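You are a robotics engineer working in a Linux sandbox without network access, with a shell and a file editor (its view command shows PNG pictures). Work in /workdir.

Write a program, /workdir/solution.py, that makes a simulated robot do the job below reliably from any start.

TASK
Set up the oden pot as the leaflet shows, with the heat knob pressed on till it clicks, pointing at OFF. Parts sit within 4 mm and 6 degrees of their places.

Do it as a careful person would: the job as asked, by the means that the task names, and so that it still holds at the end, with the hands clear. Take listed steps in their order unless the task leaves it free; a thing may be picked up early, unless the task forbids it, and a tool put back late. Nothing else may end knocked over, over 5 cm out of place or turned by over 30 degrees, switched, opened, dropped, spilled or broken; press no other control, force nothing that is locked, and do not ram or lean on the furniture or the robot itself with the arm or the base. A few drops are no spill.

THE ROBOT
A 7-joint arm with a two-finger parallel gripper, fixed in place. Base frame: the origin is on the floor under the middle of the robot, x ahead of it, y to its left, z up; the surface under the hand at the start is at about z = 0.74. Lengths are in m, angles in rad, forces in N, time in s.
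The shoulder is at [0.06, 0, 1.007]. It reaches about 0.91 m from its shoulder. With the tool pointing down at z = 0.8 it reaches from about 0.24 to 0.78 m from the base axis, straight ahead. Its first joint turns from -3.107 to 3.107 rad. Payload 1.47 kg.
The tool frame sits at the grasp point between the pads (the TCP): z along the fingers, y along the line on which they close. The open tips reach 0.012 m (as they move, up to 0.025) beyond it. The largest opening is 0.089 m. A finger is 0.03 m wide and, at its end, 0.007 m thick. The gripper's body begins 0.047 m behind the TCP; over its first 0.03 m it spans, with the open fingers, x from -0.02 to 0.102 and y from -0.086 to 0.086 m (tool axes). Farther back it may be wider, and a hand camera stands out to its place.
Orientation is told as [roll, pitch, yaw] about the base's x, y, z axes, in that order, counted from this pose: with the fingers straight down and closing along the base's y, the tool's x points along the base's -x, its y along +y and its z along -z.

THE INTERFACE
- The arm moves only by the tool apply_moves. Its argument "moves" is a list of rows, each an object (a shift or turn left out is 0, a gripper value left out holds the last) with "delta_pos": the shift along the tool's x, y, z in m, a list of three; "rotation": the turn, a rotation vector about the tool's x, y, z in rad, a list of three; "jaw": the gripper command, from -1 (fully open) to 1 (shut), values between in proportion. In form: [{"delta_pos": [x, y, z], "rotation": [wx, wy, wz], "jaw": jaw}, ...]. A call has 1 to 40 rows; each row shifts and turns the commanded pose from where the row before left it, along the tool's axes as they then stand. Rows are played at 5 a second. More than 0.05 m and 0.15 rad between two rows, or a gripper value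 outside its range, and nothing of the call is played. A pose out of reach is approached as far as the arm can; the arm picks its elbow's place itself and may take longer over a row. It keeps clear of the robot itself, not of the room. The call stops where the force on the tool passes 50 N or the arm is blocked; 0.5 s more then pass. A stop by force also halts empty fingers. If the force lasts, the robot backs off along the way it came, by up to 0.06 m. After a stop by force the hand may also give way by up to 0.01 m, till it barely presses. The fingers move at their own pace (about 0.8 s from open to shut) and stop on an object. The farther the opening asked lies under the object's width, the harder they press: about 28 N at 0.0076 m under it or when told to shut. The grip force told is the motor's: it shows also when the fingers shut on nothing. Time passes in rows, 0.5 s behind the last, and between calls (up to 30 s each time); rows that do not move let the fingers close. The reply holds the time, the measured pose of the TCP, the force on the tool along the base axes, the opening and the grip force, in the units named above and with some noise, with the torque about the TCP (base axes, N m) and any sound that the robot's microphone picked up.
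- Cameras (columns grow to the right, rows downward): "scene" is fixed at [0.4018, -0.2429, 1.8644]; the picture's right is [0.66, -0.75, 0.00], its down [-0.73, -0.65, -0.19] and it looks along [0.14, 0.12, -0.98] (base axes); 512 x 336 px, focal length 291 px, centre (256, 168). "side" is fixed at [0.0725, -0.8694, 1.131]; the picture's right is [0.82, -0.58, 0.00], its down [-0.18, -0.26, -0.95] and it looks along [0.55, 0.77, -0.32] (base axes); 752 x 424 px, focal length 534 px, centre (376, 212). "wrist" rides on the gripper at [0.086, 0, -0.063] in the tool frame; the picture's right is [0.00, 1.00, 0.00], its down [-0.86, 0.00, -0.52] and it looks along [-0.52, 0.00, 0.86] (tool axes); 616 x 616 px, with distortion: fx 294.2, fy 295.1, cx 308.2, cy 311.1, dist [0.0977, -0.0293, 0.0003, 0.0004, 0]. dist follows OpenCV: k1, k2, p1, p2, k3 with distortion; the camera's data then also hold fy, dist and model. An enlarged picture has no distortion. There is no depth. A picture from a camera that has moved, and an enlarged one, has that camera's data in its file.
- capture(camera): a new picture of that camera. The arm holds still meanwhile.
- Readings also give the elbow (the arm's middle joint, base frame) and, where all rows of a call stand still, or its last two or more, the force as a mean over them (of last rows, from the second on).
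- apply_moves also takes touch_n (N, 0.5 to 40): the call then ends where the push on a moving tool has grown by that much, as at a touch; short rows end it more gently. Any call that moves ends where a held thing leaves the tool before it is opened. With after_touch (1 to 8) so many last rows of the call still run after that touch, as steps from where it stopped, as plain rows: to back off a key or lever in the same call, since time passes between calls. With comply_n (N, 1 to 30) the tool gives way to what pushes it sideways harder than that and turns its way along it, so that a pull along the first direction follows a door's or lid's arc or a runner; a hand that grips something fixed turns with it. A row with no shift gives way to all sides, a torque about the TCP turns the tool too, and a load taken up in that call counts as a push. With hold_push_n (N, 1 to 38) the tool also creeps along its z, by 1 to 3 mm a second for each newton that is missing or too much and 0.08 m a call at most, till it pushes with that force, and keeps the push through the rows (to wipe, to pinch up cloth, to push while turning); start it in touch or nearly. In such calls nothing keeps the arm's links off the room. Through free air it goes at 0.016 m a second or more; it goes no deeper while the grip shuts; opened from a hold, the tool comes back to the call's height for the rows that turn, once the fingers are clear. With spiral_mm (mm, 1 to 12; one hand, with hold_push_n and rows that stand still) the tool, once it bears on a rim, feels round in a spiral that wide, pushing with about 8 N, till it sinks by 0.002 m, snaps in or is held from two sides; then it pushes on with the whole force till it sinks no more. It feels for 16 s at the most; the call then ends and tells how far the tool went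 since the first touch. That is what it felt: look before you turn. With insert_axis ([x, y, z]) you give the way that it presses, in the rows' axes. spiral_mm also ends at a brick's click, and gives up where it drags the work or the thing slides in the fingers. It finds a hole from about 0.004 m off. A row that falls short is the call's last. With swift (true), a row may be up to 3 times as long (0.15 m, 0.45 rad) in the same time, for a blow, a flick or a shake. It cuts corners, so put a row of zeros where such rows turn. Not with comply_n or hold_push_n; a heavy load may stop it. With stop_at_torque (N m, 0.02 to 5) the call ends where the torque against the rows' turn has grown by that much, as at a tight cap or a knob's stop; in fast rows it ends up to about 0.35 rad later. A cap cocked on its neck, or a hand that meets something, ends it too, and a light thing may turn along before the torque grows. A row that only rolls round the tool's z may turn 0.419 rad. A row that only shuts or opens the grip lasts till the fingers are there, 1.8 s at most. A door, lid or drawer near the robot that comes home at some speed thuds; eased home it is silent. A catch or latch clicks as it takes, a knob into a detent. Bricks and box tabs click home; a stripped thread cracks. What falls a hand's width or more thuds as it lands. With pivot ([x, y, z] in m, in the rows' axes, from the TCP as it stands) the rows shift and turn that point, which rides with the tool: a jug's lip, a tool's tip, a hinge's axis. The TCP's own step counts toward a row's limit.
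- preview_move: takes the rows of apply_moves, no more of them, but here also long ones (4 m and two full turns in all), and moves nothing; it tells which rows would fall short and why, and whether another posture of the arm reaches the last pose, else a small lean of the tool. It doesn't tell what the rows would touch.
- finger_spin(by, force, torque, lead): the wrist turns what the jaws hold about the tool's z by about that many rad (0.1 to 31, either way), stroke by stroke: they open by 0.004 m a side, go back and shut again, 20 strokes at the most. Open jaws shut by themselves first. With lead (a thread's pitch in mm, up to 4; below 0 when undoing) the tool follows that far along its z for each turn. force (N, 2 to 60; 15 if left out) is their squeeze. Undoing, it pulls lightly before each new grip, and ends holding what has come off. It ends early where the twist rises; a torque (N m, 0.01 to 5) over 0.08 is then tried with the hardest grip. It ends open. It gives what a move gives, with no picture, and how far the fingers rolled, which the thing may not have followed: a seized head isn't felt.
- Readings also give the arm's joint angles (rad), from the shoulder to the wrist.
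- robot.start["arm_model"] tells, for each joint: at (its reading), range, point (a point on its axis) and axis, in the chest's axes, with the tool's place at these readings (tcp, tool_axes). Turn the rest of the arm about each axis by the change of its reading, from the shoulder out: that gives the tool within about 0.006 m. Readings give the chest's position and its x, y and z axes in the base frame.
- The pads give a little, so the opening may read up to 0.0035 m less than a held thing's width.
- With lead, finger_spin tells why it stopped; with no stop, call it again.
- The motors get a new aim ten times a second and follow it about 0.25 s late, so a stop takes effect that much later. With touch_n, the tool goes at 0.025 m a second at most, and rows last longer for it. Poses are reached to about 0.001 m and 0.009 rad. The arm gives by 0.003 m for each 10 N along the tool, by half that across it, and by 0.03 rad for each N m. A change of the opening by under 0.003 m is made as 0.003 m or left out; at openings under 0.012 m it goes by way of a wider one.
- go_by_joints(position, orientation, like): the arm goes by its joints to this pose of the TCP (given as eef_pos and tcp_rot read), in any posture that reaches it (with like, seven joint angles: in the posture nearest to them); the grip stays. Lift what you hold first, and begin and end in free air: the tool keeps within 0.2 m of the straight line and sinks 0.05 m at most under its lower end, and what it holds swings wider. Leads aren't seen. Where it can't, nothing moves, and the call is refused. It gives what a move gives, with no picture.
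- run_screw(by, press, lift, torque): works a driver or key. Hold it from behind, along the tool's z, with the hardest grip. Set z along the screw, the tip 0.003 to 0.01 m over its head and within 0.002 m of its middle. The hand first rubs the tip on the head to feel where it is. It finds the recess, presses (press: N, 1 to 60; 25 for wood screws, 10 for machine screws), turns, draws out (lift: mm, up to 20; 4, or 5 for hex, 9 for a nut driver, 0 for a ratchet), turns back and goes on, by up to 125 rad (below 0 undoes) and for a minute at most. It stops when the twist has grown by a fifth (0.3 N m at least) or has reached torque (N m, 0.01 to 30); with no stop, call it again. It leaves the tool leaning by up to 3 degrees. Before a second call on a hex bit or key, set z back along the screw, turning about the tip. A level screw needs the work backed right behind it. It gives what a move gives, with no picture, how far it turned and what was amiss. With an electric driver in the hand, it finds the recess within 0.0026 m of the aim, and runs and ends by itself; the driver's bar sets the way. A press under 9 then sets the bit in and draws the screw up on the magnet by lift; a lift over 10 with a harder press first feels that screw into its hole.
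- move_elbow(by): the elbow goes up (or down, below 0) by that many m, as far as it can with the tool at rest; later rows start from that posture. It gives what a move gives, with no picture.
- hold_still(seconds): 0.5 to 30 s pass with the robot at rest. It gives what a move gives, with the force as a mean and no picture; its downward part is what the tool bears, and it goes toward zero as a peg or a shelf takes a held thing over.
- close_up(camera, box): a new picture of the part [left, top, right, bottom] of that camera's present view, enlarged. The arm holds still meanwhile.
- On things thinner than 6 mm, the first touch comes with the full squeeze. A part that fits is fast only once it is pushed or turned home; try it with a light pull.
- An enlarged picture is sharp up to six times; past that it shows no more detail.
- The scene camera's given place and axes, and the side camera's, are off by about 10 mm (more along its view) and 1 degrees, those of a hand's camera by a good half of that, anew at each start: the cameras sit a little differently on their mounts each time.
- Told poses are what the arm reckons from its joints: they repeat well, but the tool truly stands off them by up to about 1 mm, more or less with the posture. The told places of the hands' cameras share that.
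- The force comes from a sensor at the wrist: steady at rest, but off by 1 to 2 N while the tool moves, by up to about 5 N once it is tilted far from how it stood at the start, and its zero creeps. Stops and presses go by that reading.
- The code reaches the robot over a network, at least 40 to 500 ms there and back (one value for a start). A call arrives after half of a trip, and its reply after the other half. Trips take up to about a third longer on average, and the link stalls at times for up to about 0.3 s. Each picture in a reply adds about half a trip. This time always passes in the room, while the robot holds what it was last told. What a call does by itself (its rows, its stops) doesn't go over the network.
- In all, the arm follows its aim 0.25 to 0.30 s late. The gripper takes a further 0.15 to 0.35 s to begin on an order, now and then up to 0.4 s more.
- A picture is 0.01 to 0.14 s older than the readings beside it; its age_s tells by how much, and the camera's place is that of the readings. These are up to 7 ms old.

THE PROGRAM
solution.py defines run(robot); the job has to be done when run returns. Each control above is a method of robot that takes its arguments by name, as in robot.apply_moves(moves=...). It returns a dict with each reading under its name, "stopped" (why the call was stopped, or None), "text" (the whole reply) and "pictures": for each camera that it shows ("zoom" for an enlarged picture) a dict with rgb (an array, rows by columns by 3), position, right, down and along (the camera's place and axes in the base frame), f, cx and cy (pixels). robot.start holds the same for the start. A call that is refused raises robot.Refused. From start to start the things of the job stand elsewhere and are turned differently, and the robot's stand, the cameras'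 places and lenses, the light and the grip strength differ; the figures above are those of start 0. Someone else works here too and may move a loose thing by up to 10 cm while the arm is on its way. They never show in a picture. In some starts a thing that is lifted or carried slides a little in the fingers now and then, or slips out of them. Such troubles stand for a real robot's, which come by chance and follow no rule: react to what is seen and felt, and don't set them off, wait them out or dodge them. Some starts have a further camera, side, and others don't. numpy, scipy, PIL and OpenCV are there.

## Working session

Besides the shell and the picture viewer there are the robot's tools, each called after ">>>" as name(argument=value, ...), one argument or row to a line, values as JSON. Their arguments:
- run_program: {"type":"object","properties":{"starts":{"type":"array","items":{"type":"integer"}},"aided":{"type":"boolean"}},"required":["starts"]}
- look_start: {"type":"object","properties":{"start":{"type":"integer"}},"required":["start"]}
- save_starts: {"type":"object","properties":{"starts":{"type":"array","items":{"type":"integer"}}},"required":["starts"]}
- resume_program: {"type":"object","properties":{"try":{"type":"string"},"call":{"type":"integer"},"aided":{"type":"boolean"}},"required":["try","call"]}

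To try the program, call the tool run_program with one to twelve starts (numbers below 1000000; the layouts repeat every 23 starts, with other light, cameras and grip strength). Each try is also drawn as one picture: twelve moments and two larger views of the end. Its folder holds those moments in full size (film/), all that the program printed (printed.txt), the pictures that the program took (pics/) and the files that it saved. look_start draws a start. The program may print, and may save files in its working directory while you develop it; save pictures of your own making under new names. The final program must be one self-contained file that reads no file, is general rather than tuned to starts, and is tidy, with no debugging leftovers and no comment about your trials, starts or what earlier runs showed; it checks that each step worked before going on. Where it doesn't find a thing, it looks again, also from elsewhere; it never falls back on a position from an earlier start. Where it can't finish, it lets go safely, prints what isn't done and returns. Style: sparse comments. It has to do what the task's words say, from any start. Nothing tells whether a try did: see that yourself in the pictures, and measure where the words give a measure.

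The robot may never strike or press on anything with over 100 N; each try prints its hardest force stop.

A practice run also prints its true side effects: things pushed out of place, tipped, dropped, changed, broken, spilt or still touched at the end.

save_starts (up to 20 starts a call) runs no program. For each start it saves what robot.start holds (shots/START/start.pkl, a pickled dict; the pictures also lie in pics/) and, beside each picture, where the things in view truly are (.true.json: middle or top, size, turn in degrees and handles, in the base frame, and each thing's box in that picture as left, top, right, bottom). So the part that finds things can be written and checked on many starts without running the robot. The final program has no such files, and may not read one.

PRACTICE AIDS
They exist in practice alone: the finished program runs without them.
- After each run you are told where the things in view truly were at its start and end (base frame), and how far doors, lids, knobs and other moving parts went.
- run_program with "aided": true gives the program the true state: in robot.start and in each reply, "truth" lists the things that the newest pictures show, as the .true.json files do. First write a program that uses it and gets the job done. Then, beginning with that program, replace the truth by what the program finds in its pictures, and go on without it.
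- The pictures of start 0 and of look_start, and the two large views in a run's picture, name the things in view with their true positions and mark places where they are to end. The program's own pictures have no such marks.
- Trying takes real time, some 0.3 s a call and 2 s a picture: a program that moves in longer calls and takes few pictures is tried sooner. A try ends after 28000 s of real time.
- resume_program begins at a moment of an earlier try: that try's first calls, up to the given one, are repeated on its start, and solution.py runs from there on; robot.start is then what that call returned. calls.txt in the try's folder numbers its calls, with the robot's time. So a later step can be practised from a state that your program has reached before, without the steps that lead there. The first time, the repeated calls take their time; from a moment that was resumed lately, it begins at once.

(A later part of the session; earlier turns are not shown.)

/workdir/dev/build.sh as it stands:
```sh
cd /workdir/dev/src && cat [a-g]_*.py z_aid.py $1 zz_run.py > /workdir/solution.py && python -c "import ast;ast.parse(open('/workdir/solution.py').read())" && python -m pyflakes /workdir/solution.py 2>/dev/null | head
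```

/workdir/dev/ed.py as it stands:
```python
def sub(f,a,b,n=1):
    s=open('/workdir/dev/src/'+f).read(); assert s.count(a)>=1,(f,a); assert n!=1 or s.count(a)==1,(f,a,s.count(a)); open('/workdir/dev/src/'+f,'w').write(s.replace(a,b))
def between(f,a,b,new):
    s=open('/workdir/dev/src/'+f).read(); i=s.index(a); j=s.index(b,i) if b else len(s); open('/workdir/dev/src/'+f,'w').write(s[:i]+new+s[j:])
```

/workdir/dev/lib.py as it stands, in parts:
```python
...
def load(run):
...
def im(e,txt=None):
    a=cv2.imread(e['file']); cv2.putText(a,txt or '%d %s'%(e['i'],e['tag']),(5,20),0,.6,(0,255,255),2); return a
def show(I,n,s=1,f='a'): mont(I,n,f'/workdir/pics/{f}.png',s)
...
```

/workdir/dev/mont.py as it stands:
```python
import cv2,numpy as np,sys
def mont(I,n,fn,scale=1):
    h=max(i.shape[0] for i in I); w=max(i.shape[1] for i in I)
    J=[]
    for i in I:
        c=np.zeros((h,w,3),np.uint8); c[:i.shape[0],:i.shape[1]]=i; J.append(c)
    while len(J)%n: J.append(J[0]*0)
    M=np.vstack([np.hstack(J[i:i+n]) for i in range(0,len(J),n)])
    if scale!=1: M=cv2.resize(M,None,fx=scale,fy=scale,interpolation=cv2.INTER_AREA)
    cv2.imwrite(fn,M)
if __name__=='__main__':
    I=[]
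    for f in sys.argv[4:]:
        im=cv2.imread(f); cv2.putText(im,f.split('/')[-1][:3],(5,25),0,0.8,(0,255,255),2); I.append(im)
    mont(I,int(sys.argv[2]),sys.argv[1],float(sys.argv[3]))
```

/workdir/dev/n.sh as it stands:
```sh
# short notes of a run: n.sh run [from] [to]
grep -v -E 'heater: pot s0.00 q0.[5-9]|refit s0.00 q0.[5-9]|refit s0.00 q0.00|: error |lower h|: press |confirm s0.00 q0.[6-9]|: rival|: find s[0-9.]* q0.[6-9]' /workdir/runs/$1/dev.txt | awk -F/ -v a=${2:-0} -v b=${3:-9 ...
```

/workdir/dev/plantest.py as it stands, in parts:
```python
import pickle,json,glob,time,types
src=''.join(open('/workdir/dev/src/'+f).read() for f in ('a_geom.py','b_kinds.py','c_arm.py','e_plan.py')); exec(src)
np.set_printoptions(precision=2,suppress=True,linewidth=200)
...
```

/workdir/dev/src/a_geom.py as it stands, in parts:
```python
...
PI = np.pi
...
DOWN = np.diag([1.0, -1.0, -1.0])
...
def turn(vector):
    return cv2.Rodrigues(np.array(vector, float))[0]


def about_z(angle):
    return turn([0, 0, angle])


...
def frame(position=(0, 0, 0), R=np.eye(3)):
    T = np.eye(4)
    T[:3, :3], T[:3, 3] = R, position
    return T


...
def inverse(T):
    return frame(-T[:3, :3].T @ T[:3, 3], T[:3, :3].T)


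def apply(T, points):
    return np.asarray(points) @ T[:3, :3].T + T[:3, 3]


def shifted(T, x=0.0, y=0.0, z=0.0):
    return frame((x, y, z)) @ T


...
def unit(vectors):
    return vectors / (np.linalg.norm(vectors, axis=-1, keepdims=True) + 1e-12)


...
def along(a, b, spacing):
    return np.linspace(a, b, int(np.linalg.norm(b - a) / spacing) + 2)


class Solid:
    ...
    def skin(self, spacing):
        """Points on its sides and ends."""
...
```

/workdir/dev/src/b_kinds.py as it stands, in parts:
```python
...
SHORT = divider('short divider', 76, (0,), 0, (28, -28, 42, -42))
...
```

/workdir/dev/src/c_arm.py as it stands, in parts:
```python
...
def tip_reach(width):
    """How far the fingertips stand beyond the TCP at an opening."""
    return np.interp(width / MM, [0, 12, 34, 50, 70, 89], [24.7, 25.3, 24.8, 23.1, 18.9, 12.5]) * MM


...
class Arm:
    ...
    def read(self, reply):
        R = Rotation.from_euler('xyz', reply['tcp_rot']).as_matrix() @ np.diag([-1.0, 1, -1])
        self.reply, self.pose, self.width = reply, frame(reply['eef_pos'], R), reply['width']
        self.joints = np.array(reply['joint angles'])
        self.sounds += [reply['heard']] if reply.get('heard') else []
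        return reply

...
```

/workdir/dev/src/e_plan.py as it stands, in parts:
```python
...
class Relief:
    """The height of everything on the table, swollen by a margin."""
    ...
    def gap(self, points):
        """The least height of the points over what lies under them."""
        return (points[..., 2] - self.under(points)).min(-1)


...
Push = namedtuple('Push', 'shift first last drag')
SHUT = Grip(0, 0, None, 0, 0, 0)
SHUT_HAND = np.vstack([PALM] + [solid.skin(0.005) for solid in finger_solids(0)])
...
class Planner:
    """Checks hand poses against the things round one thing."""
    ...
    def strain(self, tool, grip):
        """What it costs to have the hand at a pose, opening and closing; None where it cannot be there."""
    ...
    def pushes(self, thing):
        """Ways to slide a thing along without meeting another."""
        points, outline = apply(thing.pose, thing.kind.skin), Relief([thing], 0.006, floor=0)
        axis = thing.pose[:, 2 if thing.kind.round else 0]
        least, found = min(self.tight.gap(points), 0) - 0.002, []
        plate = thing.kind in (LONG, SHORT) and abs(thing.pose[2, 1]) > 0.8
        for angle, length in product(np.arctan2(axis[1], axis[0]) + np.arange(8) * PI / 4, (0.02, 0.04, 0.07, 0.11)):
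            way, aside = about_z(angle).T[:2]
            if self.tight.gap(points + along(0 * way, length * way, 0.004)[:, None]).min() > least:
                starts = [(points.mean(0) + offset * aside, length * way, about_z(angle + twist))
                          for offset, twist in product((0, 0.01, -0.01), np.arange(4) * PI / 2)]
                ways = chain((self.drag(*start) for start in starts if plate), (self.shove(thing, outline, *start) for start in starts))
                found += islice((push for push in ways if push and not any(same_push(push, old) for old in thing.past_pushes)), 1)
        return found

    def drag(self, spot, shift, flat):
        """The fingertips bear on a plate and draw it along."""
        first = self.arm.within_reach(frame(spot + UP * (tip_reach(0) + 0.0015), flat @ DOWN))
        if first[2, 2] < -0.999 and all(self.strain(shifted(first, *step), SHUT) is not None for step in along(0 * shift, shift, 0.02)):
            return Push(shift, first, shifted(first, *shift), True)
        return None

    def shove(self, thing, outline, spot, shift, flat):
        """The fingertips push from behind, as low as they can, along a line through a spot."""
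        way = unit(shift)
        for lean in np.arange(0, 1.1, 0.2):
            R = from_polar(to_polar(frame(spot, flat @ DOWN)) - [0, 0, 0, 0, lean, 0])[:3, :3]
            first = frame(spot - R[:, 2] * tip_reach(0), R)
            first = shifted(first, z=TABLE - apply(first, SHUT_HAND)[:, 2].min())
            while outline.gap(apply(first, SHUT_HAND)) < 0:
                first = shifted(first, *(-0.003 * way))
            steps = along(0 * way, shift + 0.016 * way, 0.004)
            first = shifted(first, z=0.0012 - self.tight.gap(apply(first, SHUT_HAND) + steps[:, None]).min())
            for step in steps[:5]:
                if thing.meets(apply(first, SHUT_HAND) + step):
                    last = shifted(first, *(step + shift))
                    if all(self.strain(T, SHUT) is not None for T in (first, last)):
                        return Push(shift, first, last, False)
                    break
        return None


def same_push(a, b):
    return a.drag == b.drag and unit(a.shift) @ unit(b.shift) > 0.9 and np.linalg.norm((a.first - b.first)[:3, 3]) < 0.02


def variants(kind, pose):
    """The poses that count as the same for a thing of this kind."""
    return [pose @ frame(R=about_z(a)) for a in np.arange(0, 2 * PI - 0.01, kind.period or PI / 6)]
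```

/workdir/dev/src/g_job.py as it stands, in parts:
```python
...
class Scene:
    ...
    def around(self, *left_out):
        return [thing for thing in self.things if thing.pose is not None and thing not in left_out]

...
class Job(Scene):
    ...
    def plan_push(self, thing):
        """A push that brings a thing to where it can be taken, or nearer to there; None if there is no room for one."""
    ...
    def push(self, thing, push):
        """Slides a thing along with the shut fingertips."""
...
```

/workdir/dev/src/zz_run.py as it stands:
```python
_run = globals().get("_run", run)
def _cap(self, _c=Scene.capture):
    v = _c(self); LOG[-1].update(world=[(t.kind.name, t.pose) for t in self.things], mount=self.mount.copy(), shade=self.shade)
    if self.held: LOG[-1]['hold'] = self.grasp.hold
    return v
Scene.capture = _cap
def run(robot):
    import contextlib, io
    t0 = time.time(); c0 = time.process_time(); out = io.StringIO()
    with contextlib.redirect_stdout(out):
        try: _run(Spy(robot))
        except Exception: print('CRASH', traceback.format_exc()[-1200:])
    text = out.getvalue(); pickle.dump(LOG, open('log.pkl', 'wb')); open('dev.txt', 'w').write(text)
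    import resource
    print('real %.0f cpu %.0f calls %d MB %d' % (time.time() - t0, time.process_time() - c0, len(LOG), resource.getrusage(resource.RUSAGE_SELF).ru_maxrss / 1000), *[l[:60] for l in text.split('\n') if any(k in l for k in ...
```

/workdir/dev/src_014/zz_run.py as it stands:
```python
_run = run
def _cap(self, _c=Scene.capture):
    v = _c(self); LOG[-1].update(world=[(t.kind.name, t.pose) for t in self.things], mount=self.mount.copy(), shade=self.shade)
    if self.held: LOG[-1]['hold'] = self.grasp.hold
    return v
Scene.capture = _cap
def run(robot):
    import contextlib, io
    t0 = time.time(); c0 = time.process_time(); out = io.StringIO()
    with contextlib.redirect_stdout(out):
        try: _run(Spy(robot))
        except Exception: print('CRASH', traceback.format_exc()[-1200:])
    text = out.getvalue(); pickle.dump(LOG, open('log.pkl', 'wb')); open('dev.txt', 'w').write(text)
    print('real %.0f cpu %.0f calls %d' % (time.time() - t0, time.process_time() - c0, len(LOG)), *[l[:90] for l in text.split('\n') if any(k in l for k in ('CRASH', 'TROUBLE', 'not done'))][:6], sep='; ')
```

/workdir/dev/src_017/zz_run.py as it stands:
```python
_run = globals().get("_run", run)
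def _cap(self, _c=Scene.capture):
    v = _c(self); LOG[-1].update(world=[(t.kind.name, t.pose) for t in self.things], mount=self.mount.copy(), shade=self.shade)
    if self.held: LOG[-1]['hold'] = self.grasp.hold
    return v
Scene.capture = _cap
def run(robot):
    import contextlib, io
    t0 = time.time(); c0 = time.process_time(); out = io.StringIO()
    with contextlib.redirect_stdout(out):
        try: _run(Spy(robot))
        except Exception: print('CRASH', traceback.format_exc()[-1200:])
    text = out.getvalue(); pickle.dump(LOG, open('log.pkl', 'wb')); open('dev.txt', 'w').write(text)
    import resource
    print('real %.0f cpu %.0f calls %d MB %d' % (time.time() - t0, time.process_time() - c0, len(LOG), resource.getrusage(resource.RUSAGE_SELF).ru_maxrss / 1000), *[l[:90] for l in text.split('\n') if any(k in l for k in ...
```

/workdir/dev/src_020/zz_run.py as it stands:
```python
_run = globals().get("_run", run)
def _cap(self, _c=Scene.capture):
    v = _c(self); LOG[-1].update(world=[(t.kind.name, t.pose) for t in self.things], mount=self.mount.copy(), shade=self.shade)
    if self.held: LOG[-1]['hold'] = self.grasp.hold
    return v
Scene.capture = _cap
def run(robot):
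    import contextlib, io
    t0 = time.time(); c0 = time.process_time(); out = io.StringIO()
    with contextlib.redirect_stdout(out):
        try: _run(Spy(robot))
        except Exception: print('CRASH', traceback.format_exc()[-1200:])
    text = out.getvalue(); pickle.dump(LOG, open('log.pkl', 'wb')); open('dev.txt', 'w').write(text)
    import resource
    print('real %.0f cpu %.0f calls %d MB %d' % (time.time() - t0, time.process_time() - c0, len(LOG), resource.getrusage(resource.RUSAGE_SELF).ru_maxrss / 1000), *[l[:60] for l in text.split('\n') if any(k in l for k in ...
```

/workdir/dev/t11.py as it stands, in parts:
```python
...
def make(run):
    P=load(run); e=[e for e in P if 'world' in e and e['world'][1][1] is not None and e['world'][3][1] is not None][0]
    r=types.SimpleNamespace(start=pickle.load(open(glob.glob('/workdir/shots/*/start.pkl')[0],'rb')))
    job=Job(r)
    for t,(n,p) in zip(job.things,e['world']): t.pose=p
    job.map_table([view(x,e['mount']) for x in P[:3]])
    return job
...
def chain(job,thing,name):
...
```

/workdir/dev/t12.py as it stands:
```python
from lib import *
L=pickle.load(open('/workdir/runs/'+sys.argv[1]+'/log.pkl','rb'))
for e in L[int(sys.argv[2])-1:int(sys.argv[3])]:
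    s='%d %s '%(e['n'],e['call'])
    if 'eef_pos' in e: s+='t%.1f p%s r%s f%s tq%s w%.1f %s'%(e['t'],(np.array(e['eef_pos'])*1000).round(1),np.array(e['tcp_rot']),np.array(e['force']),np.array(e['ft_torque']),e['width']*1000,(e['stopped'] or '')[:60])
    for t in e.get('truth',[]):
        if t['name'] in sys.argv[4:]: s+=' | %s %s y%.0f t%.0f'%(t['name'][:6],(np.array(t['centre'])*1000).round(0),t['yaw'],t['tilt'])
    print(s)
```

```bash
cd /workdir; sh dev/n.sh 022_start17 0 140 200; sh dev/n.sh 023_start19 0 140 200; cd dev; python t12.py 023_start19 20 44 "short divider" | grep -v "capture\|close_up" | cut -c1-240; python - <<'EOF'
from lib import *
P=load('023_start19')
os.remove('/workdir/pics/a.png'); show([im(e) for e in P if e['call']=='capture'][-4:-1],3,0.8)
EOF
```

```text
25/8 short divider: measure free s2.68 q0.65 moved [-0.2 0.4 0. ] err [-1. -0.5 0.5] y0.2 t90/90
25/8 short divider: push [-0.07 -0.02 0. ] from [0.61 0.41 0.77 0. 0. 1.43] True
47/14 short divider: measure free s2.63 q0.65 moved [ 5. 0. -0.] err [-0.8 0. 0.5] y-0.3 t90/90
47/14 short divider: fetch [ 0. 0. 1.57 27.7 56. 68. 0. 2. 1.57] [ 0.54 0.42 0.76 0. -0. 1.39] -> [0.43 0.19 0.86 0. 0. 0.77]
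62/15 short divider: lowered h 0.2
76/21 short divider: measure free s2.55 q0.63 moved [-0.9 0. -0.1] err [-0.7 0.1 0.5] y0.4 t90/90
76/21 short divider: final [42. 0. 1.57 30. 3. 18. 0. 0. 0. ] [ 0.44 0.31 0.84 -1.24 -0.97 0.66] -> [ 0.55 -0.01 0.82 0. 0. -1.38]
90/22 short divider: lowered h 0.7
99/25 short divider: check free 0.70 q0.69 moved [-0.6 0.3 -0.7] err [-1. 1. -0.5] y0.2 t0/0
26/8 short divider: measure free s2.02 q0.65 moved [-0.6 0.1 -1.4] err [ 2.1 -0.8 0.4] y-0.4 t119/121
26/8 short divider: push [ 0. -0.02 0. ] from [ 0.6 0.4 0.79 -0.03 -0.2 -0.22] False
49/14 short divider: measure free s2.50 q0.74 moved [-3.4 14.7 -5.1] err [ 1.8 -0.6 1.9] y1.5 t111/114
not done (the hand cannot get at the short divider)
20 apply_moves t572.6 p[557.6 117.7 880.1] r[-0.    0.3  -2.91] f[-0.4  0.7 -1.5] tq[-0.09 -0.11 -0.03] w88.8  | short  [625. 136. 756.] y-80 t121 | short  [420.  90. 796.] y131 t0
23 apply_moves t577.3 p[638.2 156.7 877.1] r[ 0.   -0.   -1.42] f[-0.6  0.6 -0.9] tq[-0.1  -0.08  0.  ] w88.8  | short  [625. 136. 756.] y-80 t121 | short  [420.  90. 796.] y131 t0
24 apply_moves t578.2 p[637.9 156.7 876.9] r[ 0.   -0.   -1.42] f[-0.6  0.8 -0.9] tq[-0.13 -0.09 -0.01] w88.8  | short  [625. 136. 756.] y-80 t121 | short  [420.  90. 796.] y131 t0
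27 apply_moves t600.0 p[637.9 156.7 876.9] r[-0.   -0.   -1.41] f[-0.4  0.8 -1. ] tq[-0.13 -0.06  0.  ] w0.0  | short  [625. 136. 756.] y-80 t121 | short  [420.  90. 796.] y131 t0
28 apply_moves t603.9 p[615.  233.1 847.6] r[-0.01  0.2  -2.97] f[-0.6  0.6 -1. ] tq[-0.09 -0.11 -0.02] w0.0  | short  [625. 136. 756.] y-80 t121 | short  [420.  90. 796.] y131 t0
29 apply_moves t604.8 p[614.8 233.4 847.6] r[-0.01  0.2  -2.97] f[-0.7  0.7 -1.1] tq[-0.11 -0.12 -0.03] w0.0  | short  [625. 136. 756.] y-80 t121 | short  [420.  90. 796.] y131 t0
30 apply_moves t605.9 p[614.8 233.2 808. ] r[-0.01  0.2  -2.97] f[-0.5  0.8 -0.9] tq[-0.11 -0.08 -0.01] w0.0  | short  [625. 136. 756.] y-80 t121 | short  [420.  90. 796.] y131 t0
31 apply_moves t608.0 p[614.8 233.8 783.5] r[-0.01  0.2  -2.97] f[-0.4  0.9 -0.9] tq[-0.13 -0.09 -0.03] w0.0  | short  [625. 136. 756.] y-80 t121 | short  [420.  90. 796.] y131 t0
32 apply_moves t609.0 p[614.7 233.7 783.6] r[-0.01  0.2  -2.97] f[-0.4  0.6 -0.9] tq[-0.09 -0.09 -0.02] w0.0  | short  [625. 136. 756.] y-80 t121 | short  [420.  90. 796.] y131 t0
33 apply_moves t611.3 p[621.3 198.  783.8] r[-0.01  0.2  -2.97] f[-0.8  0.5 -1.4] tq[-0.11 -0.09 -0.02] w0.0  | short  [627. 132. 753.] y-79 t115 | short  [420.  90. 796.] y131 t0
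34 apply_moves t612.2 p[619.3 202.9 783.9] r[-0.01  0.2  -2.97] f[-0.6  0.7 -1.2] tq[-0.11 -0.11 -0.03] w0.0  | short  [627. 132. 753.] y-79 t114 | short  [420.  90. 796.] y131 t0
35 apply_moves t613.4 p[619.8 202.5 805.2] r[-0.01  0.2  -2.97] f[-0.5  0.3 -1.1] tq[-0.05 -0.09 -0.02] w0.0  | short  [627. 132. 753.] y-79 t114 | short  [420.  90. 796.] y131 t0
36 apply_moves t617.6 p[632.2 160.6 849.5] r[ 0.   -0.    1.84] f[-0.6  0.6 -1.3] tq[-0.12 -0.1  -0.01] w0.0  | short  [627. 132. 753.] y-79 t114 | short  [420.  90. 796.] y131 t0
37 apply_moves t618.5 p[632.  160.6 849.3] r[ 0.   -0.    1.84] f[-0.5  0.7 -1.1] tq[-0.13 -0.06 -0.01] w0.0  | short  [627. 132. 753.] y-79 t114 | short  [420.  90. 796.] y131 t0
38 apply_moves t619.4 p[633.8 160.5 849.5] r[ 0.   -0.    1.83] f[-0.4  0.8 -0.9] tq[-0.14 -0.05 -0.01] w0.0  | short  [627. 132. 753.] y-79 t114 | short  [420.  90. 796.] y131 t0
41 apply_moves t624.4 p[575.4 104.9 889.3] r[-0.    0.2  -2.94] f[ 0.   1.  -0.9] tq[-0.16 -0.03 -0.02] w0.0  | short  [627. 132. 753.] y-79 t114 | short  [420.  90. 796.] y131 t0
42 apply_moves t625.2 p[575.  104.8 888.5] r[-0.    0.2  -2.95] f[-0.8  0.8 -1.3] tq[-0.12 -0.14 -0.03] w0.0  | short  [627. 132. 753.] y-79 t114 | short  [420.  90. 796.] y131 t0
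```

View /workdir/pics/a.png

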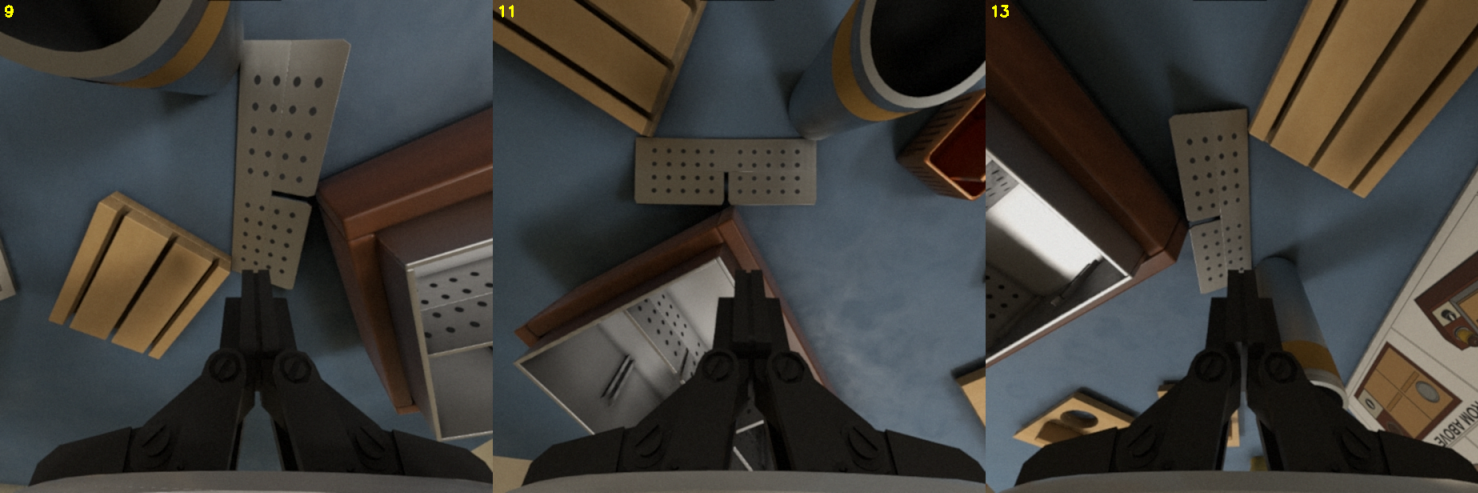

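```bash
cd /workdir/dev; python - <<'EOF'
from ed import *
between('e_plan.py',"                starts = [(points.mean(0)","                found += islice","""                flats, middle, shift = [about_z(angle + twist) for twist in np.arange(4) * PI / 2], points.mean(0), length * way
                drags = (self.drag(middle + ahead * axis * np.sign(axis @ way), shift, flat)
                         for ahead, flat in product((0, 0.03, 0.055), flats) if plate)
                shoves = (self.shove(thing, outline, middle + offset * aside, shift, flat) for offset, flat in product((0, 0.01, -0.01), flats))
""")
sub('e_plan.py',"for push in ways if push and not any(same_push(push, old) for old in thing.past_pushes)), 1)","for push in chain(drags, shoves) if push and not repeats(push, thing.past_pushes)), 1)")
between('e_plan.py',"def same_push(a, b):","def variants(",'''def repeats(push, past):
    return any(unit(push.shift) @ unit(old.shift) > 0.9 and np.linalg.norm((push.first - old.first)[:3, 3]) < 0.015 for old in past)


''')
sub('e_plan.py',"axis = thing.pose[:, 2 if thing.kind.round else 0]","axis = thing.pose[:3, 2 if thing.kind.round else 0]")
EOF
cat > /tmp/t.py <<'EOF'
import sys,os; os.chdir('/workdir/dev'); sys.path.insert(0,'.'); sys.argv=['','all','0']
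exec(open('t11.py').read().split("for run in [")[0])
job=make('020_start19'); P=load('023_start19'); e=[e for e in P if 'world' in e][-1]
for t,(n,p) in zip(job.things,e['world']): t.pose=p
t=job.parts[4]; t0=time.time()
for p in Planner(job.arm,job.around(t)+job.fences).pushes(t): print(p.shift,p.drag,p.first[:3,3])
print(time.time()-t0, job.plan_push(t)[0], time.time()-t0)
EOF
python /tmp/t.py; sh build.sh x_resume.py
```

```text
[-0.    0.02  0.  ] True [0.62 0.19 0.78]
[-0.01  0.04  0.  ] True [0.62 0.19 0.78]
[-0.01  0.07  0.  ] True [0.62 0.19 0.78]
[-0.02  0.11  0.  ] True [0.62 0.19 0.78]
[-0.02  0.01  0.  ] True [0.62 0.19 0.78]
[ 0.   -0.02  0.  ] False [0.61 0.23 0.79]
[ 0.01 -0.04  0.  ] False [0.61 0.23 0.79]
9.42487907409668 [-0.02  0.11  0.  ] 27.02885937690735
```

>>> resume_program(
  try="020_start19",
  call=310,
  aided=true,
)

```text
start 19: the program ran to its end; ended at 711 s after 75 calls; force stops 0; side effects: none; picture: runs/024_start19/film.png
truly, at the start (base frame, m): oden heater middle [0.422, 0.094, 0.781], turned -140.0 degrees; inner pan middle [0.416, 0.428, 0.775], turned -126.0 degrees; long divider middle [0.743, 0.23, 0.778], turned -111.0 degrees; short divider middle [0.675, 0.256, 0.778], turned -111.0 degrees; short divider middle [0.709, 0.243, 0.778], turned -111.0 degrees; tofu basket middle [0.678, -0.044, 0.768], turned 157.0 degrees; pierced lid middle [0.438, -0.264, 0.758], turned -42.0 degrees; plain lid middle [0.636, -0.213, 0.758], turned 10.0 degrees; sake warmer middle [0.683, 0.067, 0.802], turned -161.0 degrees; mustard pot middle [0.757, -0.37, 0.767], turned -97.0 degrees; heat knob middle [0.624, -0.369, 0.75], turned 20.0 degrees
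truly, at the end (base frame, m): oden heater middle [0.422, 0.094, 0.781], turned -140.0 degrees; inner pan middle [0.448, 0.114, 0.799], turned -140.0 degrees; long divider middle [0.448, 0.114, 0.796], turned -140.0 degrees; short divider middle [0.627, 0.136, 0.741], turned -76.0 degrees; short divider middle [0.42, 0.09, 0.796], turned 131.0 degrees; tofu basket middle [0.678, -0.044, 0.768], turned 157.0 degrees; pierced lid middle [0.438, -0.264, 0.758], turned -42.0 degrees; plain lid middle [0.636, -0.213, 0.758], turned 10.0 degrees; sake warmer middle [0.696, 0.069, 0.802], turned -166.0 degrees; mustard pot middle [0.757, -0.37, 0.767], turned -97.0 degrees; heat knob middle [0.302, 0.052, 0.821], turned -143.0 degrees; divider stand middle [0.709, 0.244, 0.752], turned -110.0 degrees; leaflet middle [0.92, 0.078, 0.873], turned -88.0 degrees
real 135 cpu 53 calls 75 MB 344; not done (the hand cannot get at the short divider)
```

>>> resume_program(
  try="020_start16",
  call=263,
  aided=true,
)

```text
start 16: the program ran to its end; ended at 660 s after 76 calls; force stops 0; side effects: none; picture: runs/025_start16/film.png
truly, at the start (base frame, m): oden heater middle [0.487, -0.079, 0.781], turned 20.0 degrees; inner pan middle [0.465, 0.318, 0.775], turned -175.0 degrees; long divider middle [0.766, 0.186, 0.778], turned -83.0 degrees; short divider middle [0.695, 0.177, 0.778], turned -83.0 degrees; short divider middle [0.731, 0.181, 0.778], turned -83.0 degrees; tofu basket middle [0.452, -0.464, 0.768], turned 55.0 degrees; pierced lid middle [0.412, -0.33, 0.758], turned -91.0 degrees; plain lid middle [0.652, -0.347, 0.758], turned 88.0 degrees; sake warmer middle [0.715, -0.226, 0.802], turned 167.0 degrees; mustard pot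 middle [0.802, -0.349, 0.767], turned 56.0 degrees; heat knob middle [0.556, -0.446, 0.75], turned -148.0 degrees; divider stand middle [0.729, 0.181, 0.752], turned -83.0 degrees
truly, at the end (base frame, m): oden heater middle [0.487, -0.079, 0.781], turned 20.0 degrees; inner pan middle [0.459, -0.089, 0.799], turned -160.0 degrees; long divider middle [0.459, -0.088, 0.796], turned -160.0 degrees; short divider middle [0.695, 0.177, 0.778], turned -83.0 degrees; short divider middle [0.731, 0.181, 0.778], turned -83.0 degrees; tofu basket middle [0.452, -0.464, 0.768], turned 55.0 degrees; pierced lid middle [0.412, -0.33, 0.758], turned -91.0 degrees; plain lid middle [0.652, -0.347, 0.758], turned 88.0 degrees; sake warmer middle [0.715, -0.226, 0.802], turned 167.0 degrees; mustard pot middle [0.802, -0.349, 0.767], turned 56.0 degrees; heat knob middle [0.614, -0.081, 0.821], turned 19.0 degrees
real 102 cpu 9 calls 76 MB 307
```

```bash
cd /workdir; sh dev/n.sh 024_start19 0 140 200; cd dev; python t12.py 024_start19 26 60 "short divider" | grep -v "capture\|close_up" | cut -c1-200 | grep -A4 -B1 stopped; cat > /tmp/t.py <<'EOF'
import sys,os; os.chdir('/workdir/dev'); sys.path.insert(0,'.'); sys.argv=['','all','0']
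exec(open('t11.py').read().split("for run in [")[0])
job=make('020_start19'); P=load('024_start19'); e=[e for e in P if 'world' in e][-1]
for t,(n,p) in zip(job.things,e['world']): t.pose=p
t=job.parts[4]; t0=time.time(); print(t.pose)
pl=Planner(job.arm,job.around(t)+job.fences); print(pl.tight.gap(apply(t.pose,SHORT.skin)))
for p in pl.pushes(t): print(p.shift,p.drag,p.first[:3,3])
EOF
python /tmp/t.py
```

```text
25/8 short divider: measure free s2.04 q0.65 moved [-0.7 -0. -1.2] err [ 2.1 -0.9 0.5] y-0.4 t119/121
25/8 short divider: push [-0.02 0.11 0. ] from [ 0.59 0.33 0.78 0. 0. -0.15] True
47/14 short divider: measure free s-0.00 q0.20 moved [ -3.4 -36.6 -28.6] err [-18.5 73.5 0.5] y-0.0 t90/90 <<<
58/17 short divider: find s-1.04 q0.28 err [ 87.7 118.5 37. ] y-34.0 t2/90 <<<
58/17 short divider: find fallen s2.33 q0.75 err [ 0.7 -1.3 0.5] y0.1 t90/90
58/17 sake warmer: gone
58/17 sake warmer: find fallen s1.63 q0.74 err [ 1.2 -0.4 0.6] y0.0 t1/0
64/19 oden heater: unwind [ 0.87 0.21 -0.91 1.31 0.16 1.7 -0.11]
73/23 short divider: measure free s2.59 q0.64 moved [-0.5 -0.1 0. ] err [ 0.2 -1.5 0.5] y0.0 t90/90
not done (the hand cannot get at the short divider)
[[ 0.24 -0.    0.97  0.6 ]
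 [-0.97  0.    0.24  0.13]
 [-0.   -1.   -0.    0.74]
 [ 0.    0.    0.    1.  ]]
-0.12499978455331451
```

```bash
cd /workdir/dev; python - <<'EOF'
from ed import *
sub('e_plan.py',"    return any(unit(push.shift) @ unit(old.shift) > 0.9 and np.linalg.norm((push.first - old.first)[:3, 3]) < 0.015 for old in past)",
"    return sum(unit(push.shift) @ unit(old.shift) > 0.9 and np.linalg.norm((push.first - old.first)[:3, 3]) < 0.015 for old in past) > 1")
sub('e_plan.py',"        points, outline = apply(thing.pose, thing.kind.skin), Relief([thing], 0.006, floor=0)\n",
"""        skin = apply(inverse(thing.kind.middle), thing.kind.skin)
        points = apply(thing.pose @ thing.kind.middle, skin * np.maximum(1 - 0.005 / skin.max(0), 0))
        outline = Relief([thing], 0.006, floor=0)
""")
EOF
python /tmp/t.py; sh build.sh x_resume.py
```

```text
[[ 0.24 -0.    0.97  0.6 ]
 [-0.97  0.    0.24  0.13]
 [-0.   -1.   -0.    0.74]
 [ 0.    0.    0.    1.  ]]
-0.12499978455331451
```

>>> resume_program(
  try="020_start19",
  call=310,
  aided=true,
)

```text
start 19: the program ran to its end; ended at 705 s after 76 calls; force stops 0; side effects: none; picture: runs/026_start19/film.png
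truly, at the start (base frame, m): oden heater middle [0.422, 0.094, 0.781], turned -140.0 degrees; inner pan middle [0.416, 0.428, 0.775], turned -126.0 degrees; long divider middle [0.743, 0.23, 0.778], turned -111.0 degrees; short divider middle [0.675, 0.256, 0.778], turned -111.0 degrees; short divider middle [0.709, 0.243, 0.778], turned -111.0 degrees; tofu basket middle [0.678, -0.044, 0.768], turned 157.0 degrees; pierced lid middle [0.438, -0.264, 0.758], turned -42.0 degrees; plain lid middle [0.636, -0.213, 0.758], turned 10.0 degrees; sake warmer middle [0.683, 0.067, 0.802], turned -161.0 degrees; mustard pot middle [0.757, -0.37, 0.767], turned -97.0 degrees; heat knob middle [0.624, -0.369, 0.75], turned 20.0 degrees
truly, at the end (base frame, m): oden heater middle [0.422, 0.094, 0.781], turned -140.0 degrees; inner pan middle [0.448, 0.114, 0.799], turned -140.0 degrees; long divider middle [0.448, 0.114, 0.796], turned -140.0 degrees; short divider middle [0.626, 0.136, 0.741], turned -76.0 degrees; short divider middle [0.42, 0.09, 0.796], turned 131.0 degrees; tofu basket middle [0.678, -0.044, 0.768], turned 157.0 degrees; pierced lid middle [0.438, -0.264, 0.758], turned -42.0 degrees; plain lid middle [0.636, -0.213, 0.758], turned 10.0 degrees; sake warmer middle [0.696, 0.069, 0.802], turned -166.0 degrees; mustard pot middle [0.757, -0.37, 0.767], turned -97.0 degrees; heat knob middle [0.302, 0.052, 0.821], turned -143.0 degrees; divider stand middle [0.709, 0.244, 0.752], turned -110.0 degrees; leaflet middle [0.92, 0.078, 0.873], turned -88.0 degrees
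real 119 cpu 47 calls 76 MB 361; not done (the hand cannot get at the short divider)
```

```bash
cd /workdir/dev; python - <<'EOF'
from ed import *
sub('e_plan.py',"""                drags = (self.drag(middle + ahead * axis * np.sign(axis @ way), shift, flat)
                         for ahead, flat in product((0, 0.03, 0.055), flats) if plate)
""","""                drags = (self.drag(middle + ahead * axis * np.sign(axis @ way), shift, turn(lean * aside) @ flat @ DOWN)
                         for lean, ahead, flat in product((0, 0.3, 0.6), (0, 0.03, 0.055), flats) if plate)
""")
between('e_plan.py',"    def drag(self, spot","    def shove(",'''    def drag(self, spot, shift, R):
        """The fingertips bear on a plate and draw it along."""
        first = frame(spot - R[:, 2] * tip_reach(0), R)
        first = shifted(first, z=spot[2] + 0.0015 - apply(first, SHUT_HAND)[:, 2].min())
        if all(self.strain(shifted(first, *step), SHUT) is not None for step in along(0 * shift, shift, 0.02)):
            return Push(shift, first, shifted(first, *shift), True)
        return None

''')
EOF
time python /tmp/t.py; sh build.sh x_resume.py
```

```text
[[ 0.24 -0.    0.97  0.6 ]
 [-0.97  0.    0.24  0.13]
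 [-0.   -1.   -0.    0.74]
 [ 0.    0.    0.    1.  ]]
-0.12499978455331451
[-0.    0.02  0.  ] True [0.62 0.17 0.77]
[-0.01  0.04  0.  ] True [0.62 0.17 0.77]
[-0.02  0.07  0.  ] True [0.62 0.17 0.77]
[-0.03  0.11  0.  ] True [0.62 0.17 0.77]
real	0m2.271s
user	0m2.344s
sys	0m0.116s
```

>>> resume_program(
  try="020_start19",
  call=310,
  aided=true,
)

```text
start 19: the program ran to its end; ended at 889 s after 179 calls; force stops 0; side effects: none; picture: runs/027_start19/film.png
truly, at the start (base frame, m): oden heater middle [0.422, 0.094, 0.781], turned -140.0 degrees; inner pan middle [0.416, 0.428, 0.775], turned -126.0 degrees; long divider middle [0.743, 0.23, 0.778], turned -111.0 degrees; short divider middle [0.675, 0.256, 0.778], turned -111.0 degrees; short divider middle [0.709, 0.243, 0.778], turned -111.0 degrees; tofu basket middle [0.678, -0.044, 0.768], turned 157.0 degrees; pierced lid middle [0.438, -0.264, 0.758], turned -42.0 degrees; plain lid middle [0.636, -0.213, 0.758], turned 10.0 degrees; sake warmer middle [0.683, 0.067, 0.802], turned -161.0 degrees; mustard pot middle [0.757, -0.37, 0.767], turned -97.0 degrees; heat knob middle [0.624, -0.369, 0.75], turned 20.0 degrees
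truly, at the end (base frame, m): oden heater middle [0.422, 0.094, 0.781], turned -140.0 degrees; inner pan middle [0.447, 0.114, 0.799], turned -140.0 degrees; long divider middle [0.448, 0.114, 0.796], turned -140.0 degrees; short divider middle [0.474, 0.137, 0.796], turned -50.0 degrees; short divider middle [0.42, 0.09, 0.796], turned 131.0 degrees; tofu basket middle [0.678, -0.044, 0.768], turned 157.0 degrees; pierced lid middle [0.438, -0.264, 0.758], turned -42.0 degrees; plain lid middle [0.636, -0.213, 0.758], turned 10.0 degrees; sake warmer middle [0.696, 0.069, 0.802], turned -166.0 degrees; mustard pot middle [0.757, -0.37, 0.767], turned -97.0 degrees; heat knob middle [0.302, 0.052, 0.821], turned -143.0 degrees
real 250 cpu 62 calls 179 MB 370
```

```bash
cd /workdir; sh dev/n.sh 027_start19 0 240 200; cd dev; sh build.sh
```

```text
27/8 short divider: measure free s2.07 q0.72 moved [-0.7 -0. -1.3] err [ 2. -0.9 0.3] y-0.0 t119/121
27/8 short divider: push [-0.02 0.11 0. ] from [ 0.59 0.33 0.78 0. 0. -0.15] True
49/14 short divider: measure free s0.03 q0.20 moved [ -2.2 -32.8 -24. ] err [-17. 75.6 0.3] y5.1 t100/90 <<<
61/17 short divider: find s-1.02 q0.27 err [ 40. 129. 35.5] y-34.2 t9/90 <<<
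61/17 short divider: find fallen s2.40 q0.75 err [ 1.6 -0.8 0.5] y0.1 t90/90
61/17 sake warmer: gone
61/17 sake warmer: find fallen s1.47 q0.71 err [-0.5 0.9 3.5] y0.0 t0/0 <<<
70/19 oden heater: unwind [ 0.92 0.22 -0.97 1.31 0.18 1.7 -0.13]
79/23 short divider: measure free s2.46 q0.62 moved [-0.5 -0.1 0. ] err [ 1.1 -0.9 0.5] y0.1 t90/90
79/23 short divider: push [-0.03 0.11 0. ] from [ 0.58 0.3 0.77 -0.3 0.02 -0.05] True
103/29 short divider: measure free s2.53 q0.64 moved [-1.6 -3.2 -0. ] err [ 0.7 -1.2 0.5] y-0.4 t90/90
103/29 short divider: push [-0.03 0.11 0. ] from [ 0.59 0.41 0.77 0. 0. -0.16] True
126/35 short divider: measure free s2.25 q0.52 moved [ 1.1 -3.8 -0. ] err [ 0.6 -1.1 0.5] y-0.2 t90/90
126/35 short divider: fetch [ 0. 0. 1.57 27.7 56. 68. 0. 2. -1.57] [ 0.62 0.58 0.76 -0. -0. -1.91] -> [ 0.48 0.45 0.86 0. 0. -0.54]
140/36 short divider: lowered h -1.0
154/42 short divider: measure free s1.92 q0.59 moved [ 0.3 -0.1 1. ] err [ 1.2 -0.2 0.5] y0.3 t90/90
154/42 short divider: final [-42. 0. 1.57 30. 3. 18. 0. 0. 0. ] [ 0.53 0.47 0.84 -1.52 0.39 -0.25] -> [ 0.45 0.24 0.83 -0.27 -0.13 -1.11]
167/43 short divider: lowered h -0.3
172/43 oden heater: unwind [ 2.21 -0.46 -1.65 1.29 -0.48 1.78 0.32]
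178/46 short divider: check free 0.57 q0.56 moved [0. 0.4 0.4] err [ 1.3 0. -0.5] y0.1 t0/0
```

```bash
cd /workdir; ls runs/027_start19 runs/017_start13; cat runs/017_start13/printed.txt | head; python - <<'EOF'
import pickle
L=pickle.load(open('/workdir/runs/017_start13/log.pkl','rb'))
for t in L[-1]['truth']: print(t)
EOF
```

```text
runs/017_start13:
calls.txt
dev.txt
film
film.png
log.pkl
pics
printed.txt
solution.py

runs/027_start19:
calls.txt
dev.txt
film
film.png
log.pkl
pics
printed.txt
solution.py
real 428 cpu 60 calls 345 MB 387
{'name': 'oden heater', 'centre': [0.505, -0.01, 0.781], 'size': [0.312, 0.19, 0.082], 'yaw': -92.0, 'tilt': 0, 'foot_top_z': [0.74, 0.822]}
{'name': 'inner pan', 'centre': [0.507, 0.021, 0.799], 'size': [0.22, 0.16, 0.07], 'yaw': -91.0, 'tilt': 0, 'foot_top_z': [0.764, 0.834]}
{'name': 'long divider', 'centre': [0.508, 0.021, 0.796], 'size': [0.212, 0.003, 0.056], 'yaw': -91.0, 'tilt': 0, 'foot_top_z': [0.768, 0.824]}
{'name': 'short divider', 'centre': [0.507, -0.015, 0.796], 'size': [0.152, 0.003, 0.056], 'yaw': 179.0, 'tilt': 0, 'foot_top_z': [0.768, 0.824]}
{'name': 'short divider', 'centre': [0.508, 0.057, 0.796], 'size': [0.152, 0.003, 0.056], 'yaw': 179.0, 'tilt': 0, 'foot_top_z': [0.768, 0.824]}
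{'name': 'tofu basket', 'centre': [0.467, -0.052, 0.796], 'size': [0.056, 0.056, 0.057], 'yaw': 89.0, 'tilt': 0, 'foot_top_z': [0.768, 0.825]}
{'name': 'pierced lid', 'centre': [0.508, 0.077, 0.847], 'size': [0.11, 0.166, 0.036], 'yaw': -91.0, 'tilt': 0, 'foot_top_z': [0.829, 0.865]}
{'name': 'plain lid', 'centre': [0.507, -0.035, 0.847], 'size': [0.11, 0.166, 0.036], 'yaw': -91.0, 'tilt': 0, 'foot_top_z': [0.829, 0.865]}
{'name': 'sake warmer', 'centre': [0.548, 0.093, 0.83], 'size': [0.049, 0.049, 0.125], 'yaw': -63.0, 'tilt': 0, 'foot_top_z': [0.768, 0.893]}
{'name': 'mustard pot', 'centre': [0.544, -0.131, 0.837], 'size': [0.046, 0.046, 0.055], 'yaw': -9.0, 'tilt': 0, 'foot_top_z': [0.81, 0.865]}
{'name': 'heat knob', 'centre': [0.457, -0.127, 0.821], 'size': [0.034, 0.034, 0.02], 'yaw': -90.0, 'tilt': 0, 'foot_top_z': [0.81, 0.831]}
{'name': 'divider stand', 'centre': [0.726, 0.182, 0.752], 'size': [0.13, 0.1, 0.024], 'yaw': -99.0, 'tilt': 0, 'foot_top_z': [0.74, 0.764]}
```

```bash
cd /workdir/dev; cat > chk.py <<'EOF'
import pickle,glob,sys,re,numpy as np
GOAL={'heat knob':[(119,-45,821,360)],'inner pan':[(-31,0,799,180)],'long divider':[(-31,0,796,180)],'short divider':[(5.2,0,796,-180),(-67.2,0,796,-180)],
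 'tofu basket':[(41.3,-39.4,796,180)],'pierced lid':[(-87.3,0,847,360)],'plain lid':[(25.3,0,847,180)],'sake warmer':[(-103.6,39.3,830,0)],'mustard pot':[(119,42,837,0)]}
def verdict(T):
    H=[t for t in T if t['name']=='oden heater'][0]; a=np.radians(H['yaw']); R=np.array([[np.cos(a),np.sin(a)],[-np.sin(a),np.cos(a)]]); out=[]; worst=(0,''); wy=(0,''); n=0
    for t in T:
        if t['name'] in GOAL:
            n+=1; xy=R@(np.array(t['centre'][:2])-H['centre'][:2])*1000
            g=min(GOAL[t['name']],key=lambda g:np.hypot(*(xy-g[:2]))); d=np.hypot(*(xy-g[:2])); dz=t['centre'][2]*1000-g[2]
            p=abs(g[3]); dy=0 if not p else (t['yaw']-H['yaw']-90*(g[3]<0)+p/2)%p-p/2
            worst=max(worst,(round(d,1),t['name'])); wy=max(wy,(abs(dy),t['name']))
            if d>4 or abs(dz)>1.5 or abs(dy)>5 or t.get('tilt',0)>4: out.append('%s d%.0f z%.0f y%.0f t%d'%(t['name'],d,dz,dy,t.get('tilt',0)))
    return ('OK' if not out and n==10 else 'FAIL(%d) %s'%(n,out))+' worst %s %s'%(worst,wy)
if __name__=='__main__':
  for d in sorted(sum([glob.glob('/workdir/runs/%s*'%a) for a in sys.argv[1:]],[])):
    L=pickle.load(open(d+'/log.pkl','rb')); txt=open(d+'/dev.txt').read()
    print(d.split('/')[-1],verdict(L[-1]['truth']) if 'truth' in L[-1] else '', 'snap' if any('snap' in str(e.get('heard')) for e in L) else 'NOSNAP', 'maxF %.0f'%max(np.linalg.norm(e['force']) for e in L if 'force' in e))
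    for l in txt.split('\n'):
        if any(k in l for k in ('!!','TROUBLE','<<<','gone','spiral','fetch','push ','CRASH','REOP','not done','find pot','fallen','measure free')) and 'snap' not in l and not ('find s' in l and 'q0.[6-9]' in l): print('    ',re.sub(' +',' ',l)[:150])
EOF
python chk.py 017; cat src/zz_run.py | grep -c Spy; tail -5 /workdir/solution.py | cut -c1-100; grep -c "drop_on_way\|resume.txt" /workdir/solution.py
```

```text
017_start11 OK worst (np.float64(3.5), 'tofu basket') (1.0, 'tofu basket') snap maxF 23
     101/28 inner pan: spiral [ 1.21 1.76 -0.15] t: 198.8 eef_pos: [0.5418, -0.1529, 0.8367] tcp_rot: [-0.009, -0.012, -2.967] force: [-9.5, 1.2, 4.8] mean
      !! 198 apply_moves None stopped in row 5: it sank and bears again, or is held from two sides; the commanded pose is now the measured one
     198/49 short divider: spiral [-0.35 2.9 1.05] t: 363.5 eef_pos: [0.5674, -0.0947, 0.8234] tcp_rot: [0.014, -0.021, 1.742] force: [-0.2, 0.0, 0.3] mean
     208/52 short divider: check free 0.37 s0.00 q0.41 moved [ 1.7 -6.1 -1.6] err [ 1.4 -4.4 -0.5] y0.0 t0/0 <<<
     220/58 short divider: measure free s1.93 q0.71 moved [ 0.3 -2.9 -1.6] err [-0. -1.2 -0.5] y0.1 t0/0
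     250/67 pierced lid: fetch [ 0. 0. 1.57 17. 12. 35. 0. 0. 0. ] [ 0.57 -0.68 0.78 -0. -0. 0.18] -> [ 0.57 -0.7 0.78 0. 0. 0.7 ]
     296/73 pierced lid: spiral [-0.62 -2.61 -0.85] t: 527.7 eef_pos: [0.5819, -0.0689, 0.8698] tcp_rot: [-0.009, -0.009, -2.981] force: [-0.8, 4.3, 4.7] m
     319/82 pierced lid: measure free s2.99 q0.90 moved [-0.3 0. 0.2] err [-0. -1. 0.2] y0.2 t0/0
     331/88 pierced lid: measure free s2.75 q0.84 moved [0. 0.1 0. ] err [-0.1 -0.9 0.2] y0.1 t0/0
     362/95 plain lid: fetch [ 0. 0. 1.57 17. 12. 35. 0. 0. 0. ] [ 0.81 -0.61 0.79 0.24 -0.44 0.51] -> [ 0.65 -0.59 0.79 0.28 -0.42 0.59]
     469/117 mustard pot: spiral [-1.81 0.31 0.37] t: 795.1 eef_pos: [0.3842, -0.1432, 0.8483] tcp_rot: [0.0, 0.0, 3.103] force: [1.7, 2.5, 9.2] mean force
017_start12 OK worst (np.float64(2.7), 'pierced lid') (1.0, 'plain lid') snap maxF 30
     202/54 tofu basket: fetch [ 0. 0. 1.57 36. 4. 22. 0. 0. 0. ] [ 0.85 -0.53 0.8 -0.07 -0.7 -0.11] -> [ 0.62 -0.77 0.8 0.26 -0.65 0.38]
     236/62 tofu basket: measure free s2.71 q0.71 moved [-0.3 0.5 -7.3] err [-0.4 1.8 0.5] y0.3 t0/0
      !! 306 apply_moves None stopped in row 11: the held thing left the tool; the commanded pose is now the measured one
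     306/77 plain lid: TROUBLE it slipped out of the fingers
     317/80 plain lid: find fallen s4.28 q0.86 err [ 0.2 0.1 -0. ] y-0.2 t0/0
     405/100 mustard pot: hold s0.00 q0.37 moved [ 1.1 0.5 -5.9] err [ 4.2 0.7 -5.9] y0.0 t1/35 <<<
     405/100 oden heater: pot s0.00 q0.12 moved [-0.8 0.2 -0. ] err [ 24.6 -16.7 0. ] y-9.8 t0/0 <<<
     405/100 inner pan: refit s0.00 q0.00 moved [0. 0. 0.] err [ 20.8 -12.6 0. ] y-10.0 t0/0 <<<
     410/102 oden heater: pot s0.00 q0.16 moved [-0.4 0.2 -0. ] err [ 25. -16.7 0. ] y-9.8 t0/0 <<<
     410/102 inner pan: refit s0.00 q0.27 moved [0.1 0.2 0. ] err [ 20.9 -12.4 0. ] y-9.9 t0/0 <<<
     410/102 oden heater: find pot s-0.17 q0.45 moved [-10.2 117.2 0. ] err [ 15.2 100.4 0. ] y90.4 t0/0 <<<
     414/104 oden heater: pot s0.00 q0.14 moved [-1.4 -0.3 -0. ] err [ 24. -17.2 0. ] y-9.8 t0/0 <<<
     414/104 inner pan: refit s0.00 q0.00 moved [0. 0. 0.] err [ 20.8 -12.6 0. ] y-10.0 t0/0 <<<
     414/104 oden heater: find pot s-0.13 q0.47 moved [-25.9 17.2 0. ] err [-0.5 0.3 0. ] y0.3 t0/0
     423/104 mustard pot: spiral [-9.02 -0.58 4.96] t: 654.3 eef_pos: [0.5063, 0.0661, 0.856] tcp_rot: [0.003, 0.201, -2.866] force: [-2.3, -4.0, 5.6] mean
     448/104 mustard pot: spiral [ 2.8 -6.4 4.96] t: 694.3 eef_pos: [0.5091, 0.0597, 0.856] tcp_rot: [-0.009, 0.211, -2.782] force: [-0.7, 8.9, 4.1] mean f
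     484/105 mustard pot: spiral [-8.3 0.3 4.96] t: 744.0 eef_pos: [0.507, 0.0666, 0.856] tcp_rot: [0.009, 0.199, -2.859] force: [-1.3, -2.9, 5.4] mean for
     511/105 mustard pot: spiral [ 4.7 -5.4 5.16] t: 786.0 eef_pos: [0.5117, 0.0612, 0.8562] tcp_rot: [-0.006, 0.208, -2.775] force: [-0.4, 7.2, 4.3] mean 
     540/106 mustard pot: hold s0.00 q0.34 moved [ 1.7 0. -5.2] err [ 3.8 0.3 -5.9] y0.0 t0/34 <<<
      !! 547 apply_moves None stopped in row 5: it sank and bears again, or is held from two sides; the commanded pose is now the measured one
     547/106 mustard pot: spiral [ 1.65 -0.09 4.96] t: 827.6 eef_pos: [0.5168, 0.0661, 0.856] tcp_rot: [-0.009, 0.201, -2.903] force: [-0.9, 0.0, -0.1] mea
     554/106 mustard pot: spiral [-9.9 -2.8 4.76] t: 846.4 eef_pos: [0.5069, 0.0633, 0.8558] tcp_rot: [-0.004, 0.204, -2.885] force: [-0.1, -1.2, 3.2] mean
     578/106 mustard pot: TROUBLE it does not go in
     582/107 mustard pot: hold s0.00 q0.32 moved [ 0.7 -0.3 -2. ] err [ 3.5 -1.1 -1.9] y-0.0 t0/34 <<<
     605/113 mustard pot: measure free s1.93 q0.71 moved [15.3 4.4 -3.7] err [0.5 0.6 2.2] y0.0 t0/0
017_start13 OK worst (np.float64(3.5), 'tofu basket') (2.0, 'heat knob') snap maxF 32
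017_start6 OK worst (np.float64(2.7), 'tofu basket') (1.0, 'tofu basket') snap maxF 20
     36/14 tofu basket: find s1.20 q0.85 err [234.1 444.8 0.5] y-23.9 t0/0 <<<
      !! 158 apply_moves None stopped in row 5: the held thing left the tool; the commanded pose is now the measured one
     158/41 short divider: TROUBLE it slipped out of the fingers
     170/44 short divider: find fallen s2.11 q0.88 err [2.1 0.4 1.9] y-0.0 t3/0
     242/60 tofu basket: measure s0.23 q0.00 moved [ 16.3 -14. 0. ] err [250.4 430.9 0.5] y79.6 t0/0 <<<
     255/66 tofu basket: measure free s0.12 q0.57 moved [-1.9 14.9 5.3] err [232.1 461.8 5.7] y-24.0 t4/0 <<<
     265/69 tofu basket: find fallen s0.31 q0.58 err [466.3 410.1 106.2] y-18.2 t114/0 <<<
     302/79 pierced lid: confirm s0.00 q0.06 moved [-0.3 0.6 -0. ] err [-50.1 14.5 -0. ] y2.1 t0/0 <<<
     302/79 pierced lid: TROUBLE it has been moved
     403/106 sake warmer: measure free s1.87 q0.58 moved [-6.6 -1.5 -1.3] err [-2.1 0.2 0.1] y-0.0 t2/0
     416/112 sake warmer: measure free s2.07 q0.55 moved [ 0.3 -0.5 -0.2] err [-1.9 -0. -0.1] y0.0 t2/0
1
        try: _run(Spy(robot))
        except Exception: print('CRASH', traceback.format_exc()[-1200:])
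    text = out.getvalue(); pickle.dump(LOG, open('log.pkl', 'wb')); open('dev.txt', 'w').write(text)
    import resource
    print('real %.0f cpu %.0f calls %d MB %d' % (time.time() - t0, time.process_time() - c0, len(LOG
0
```

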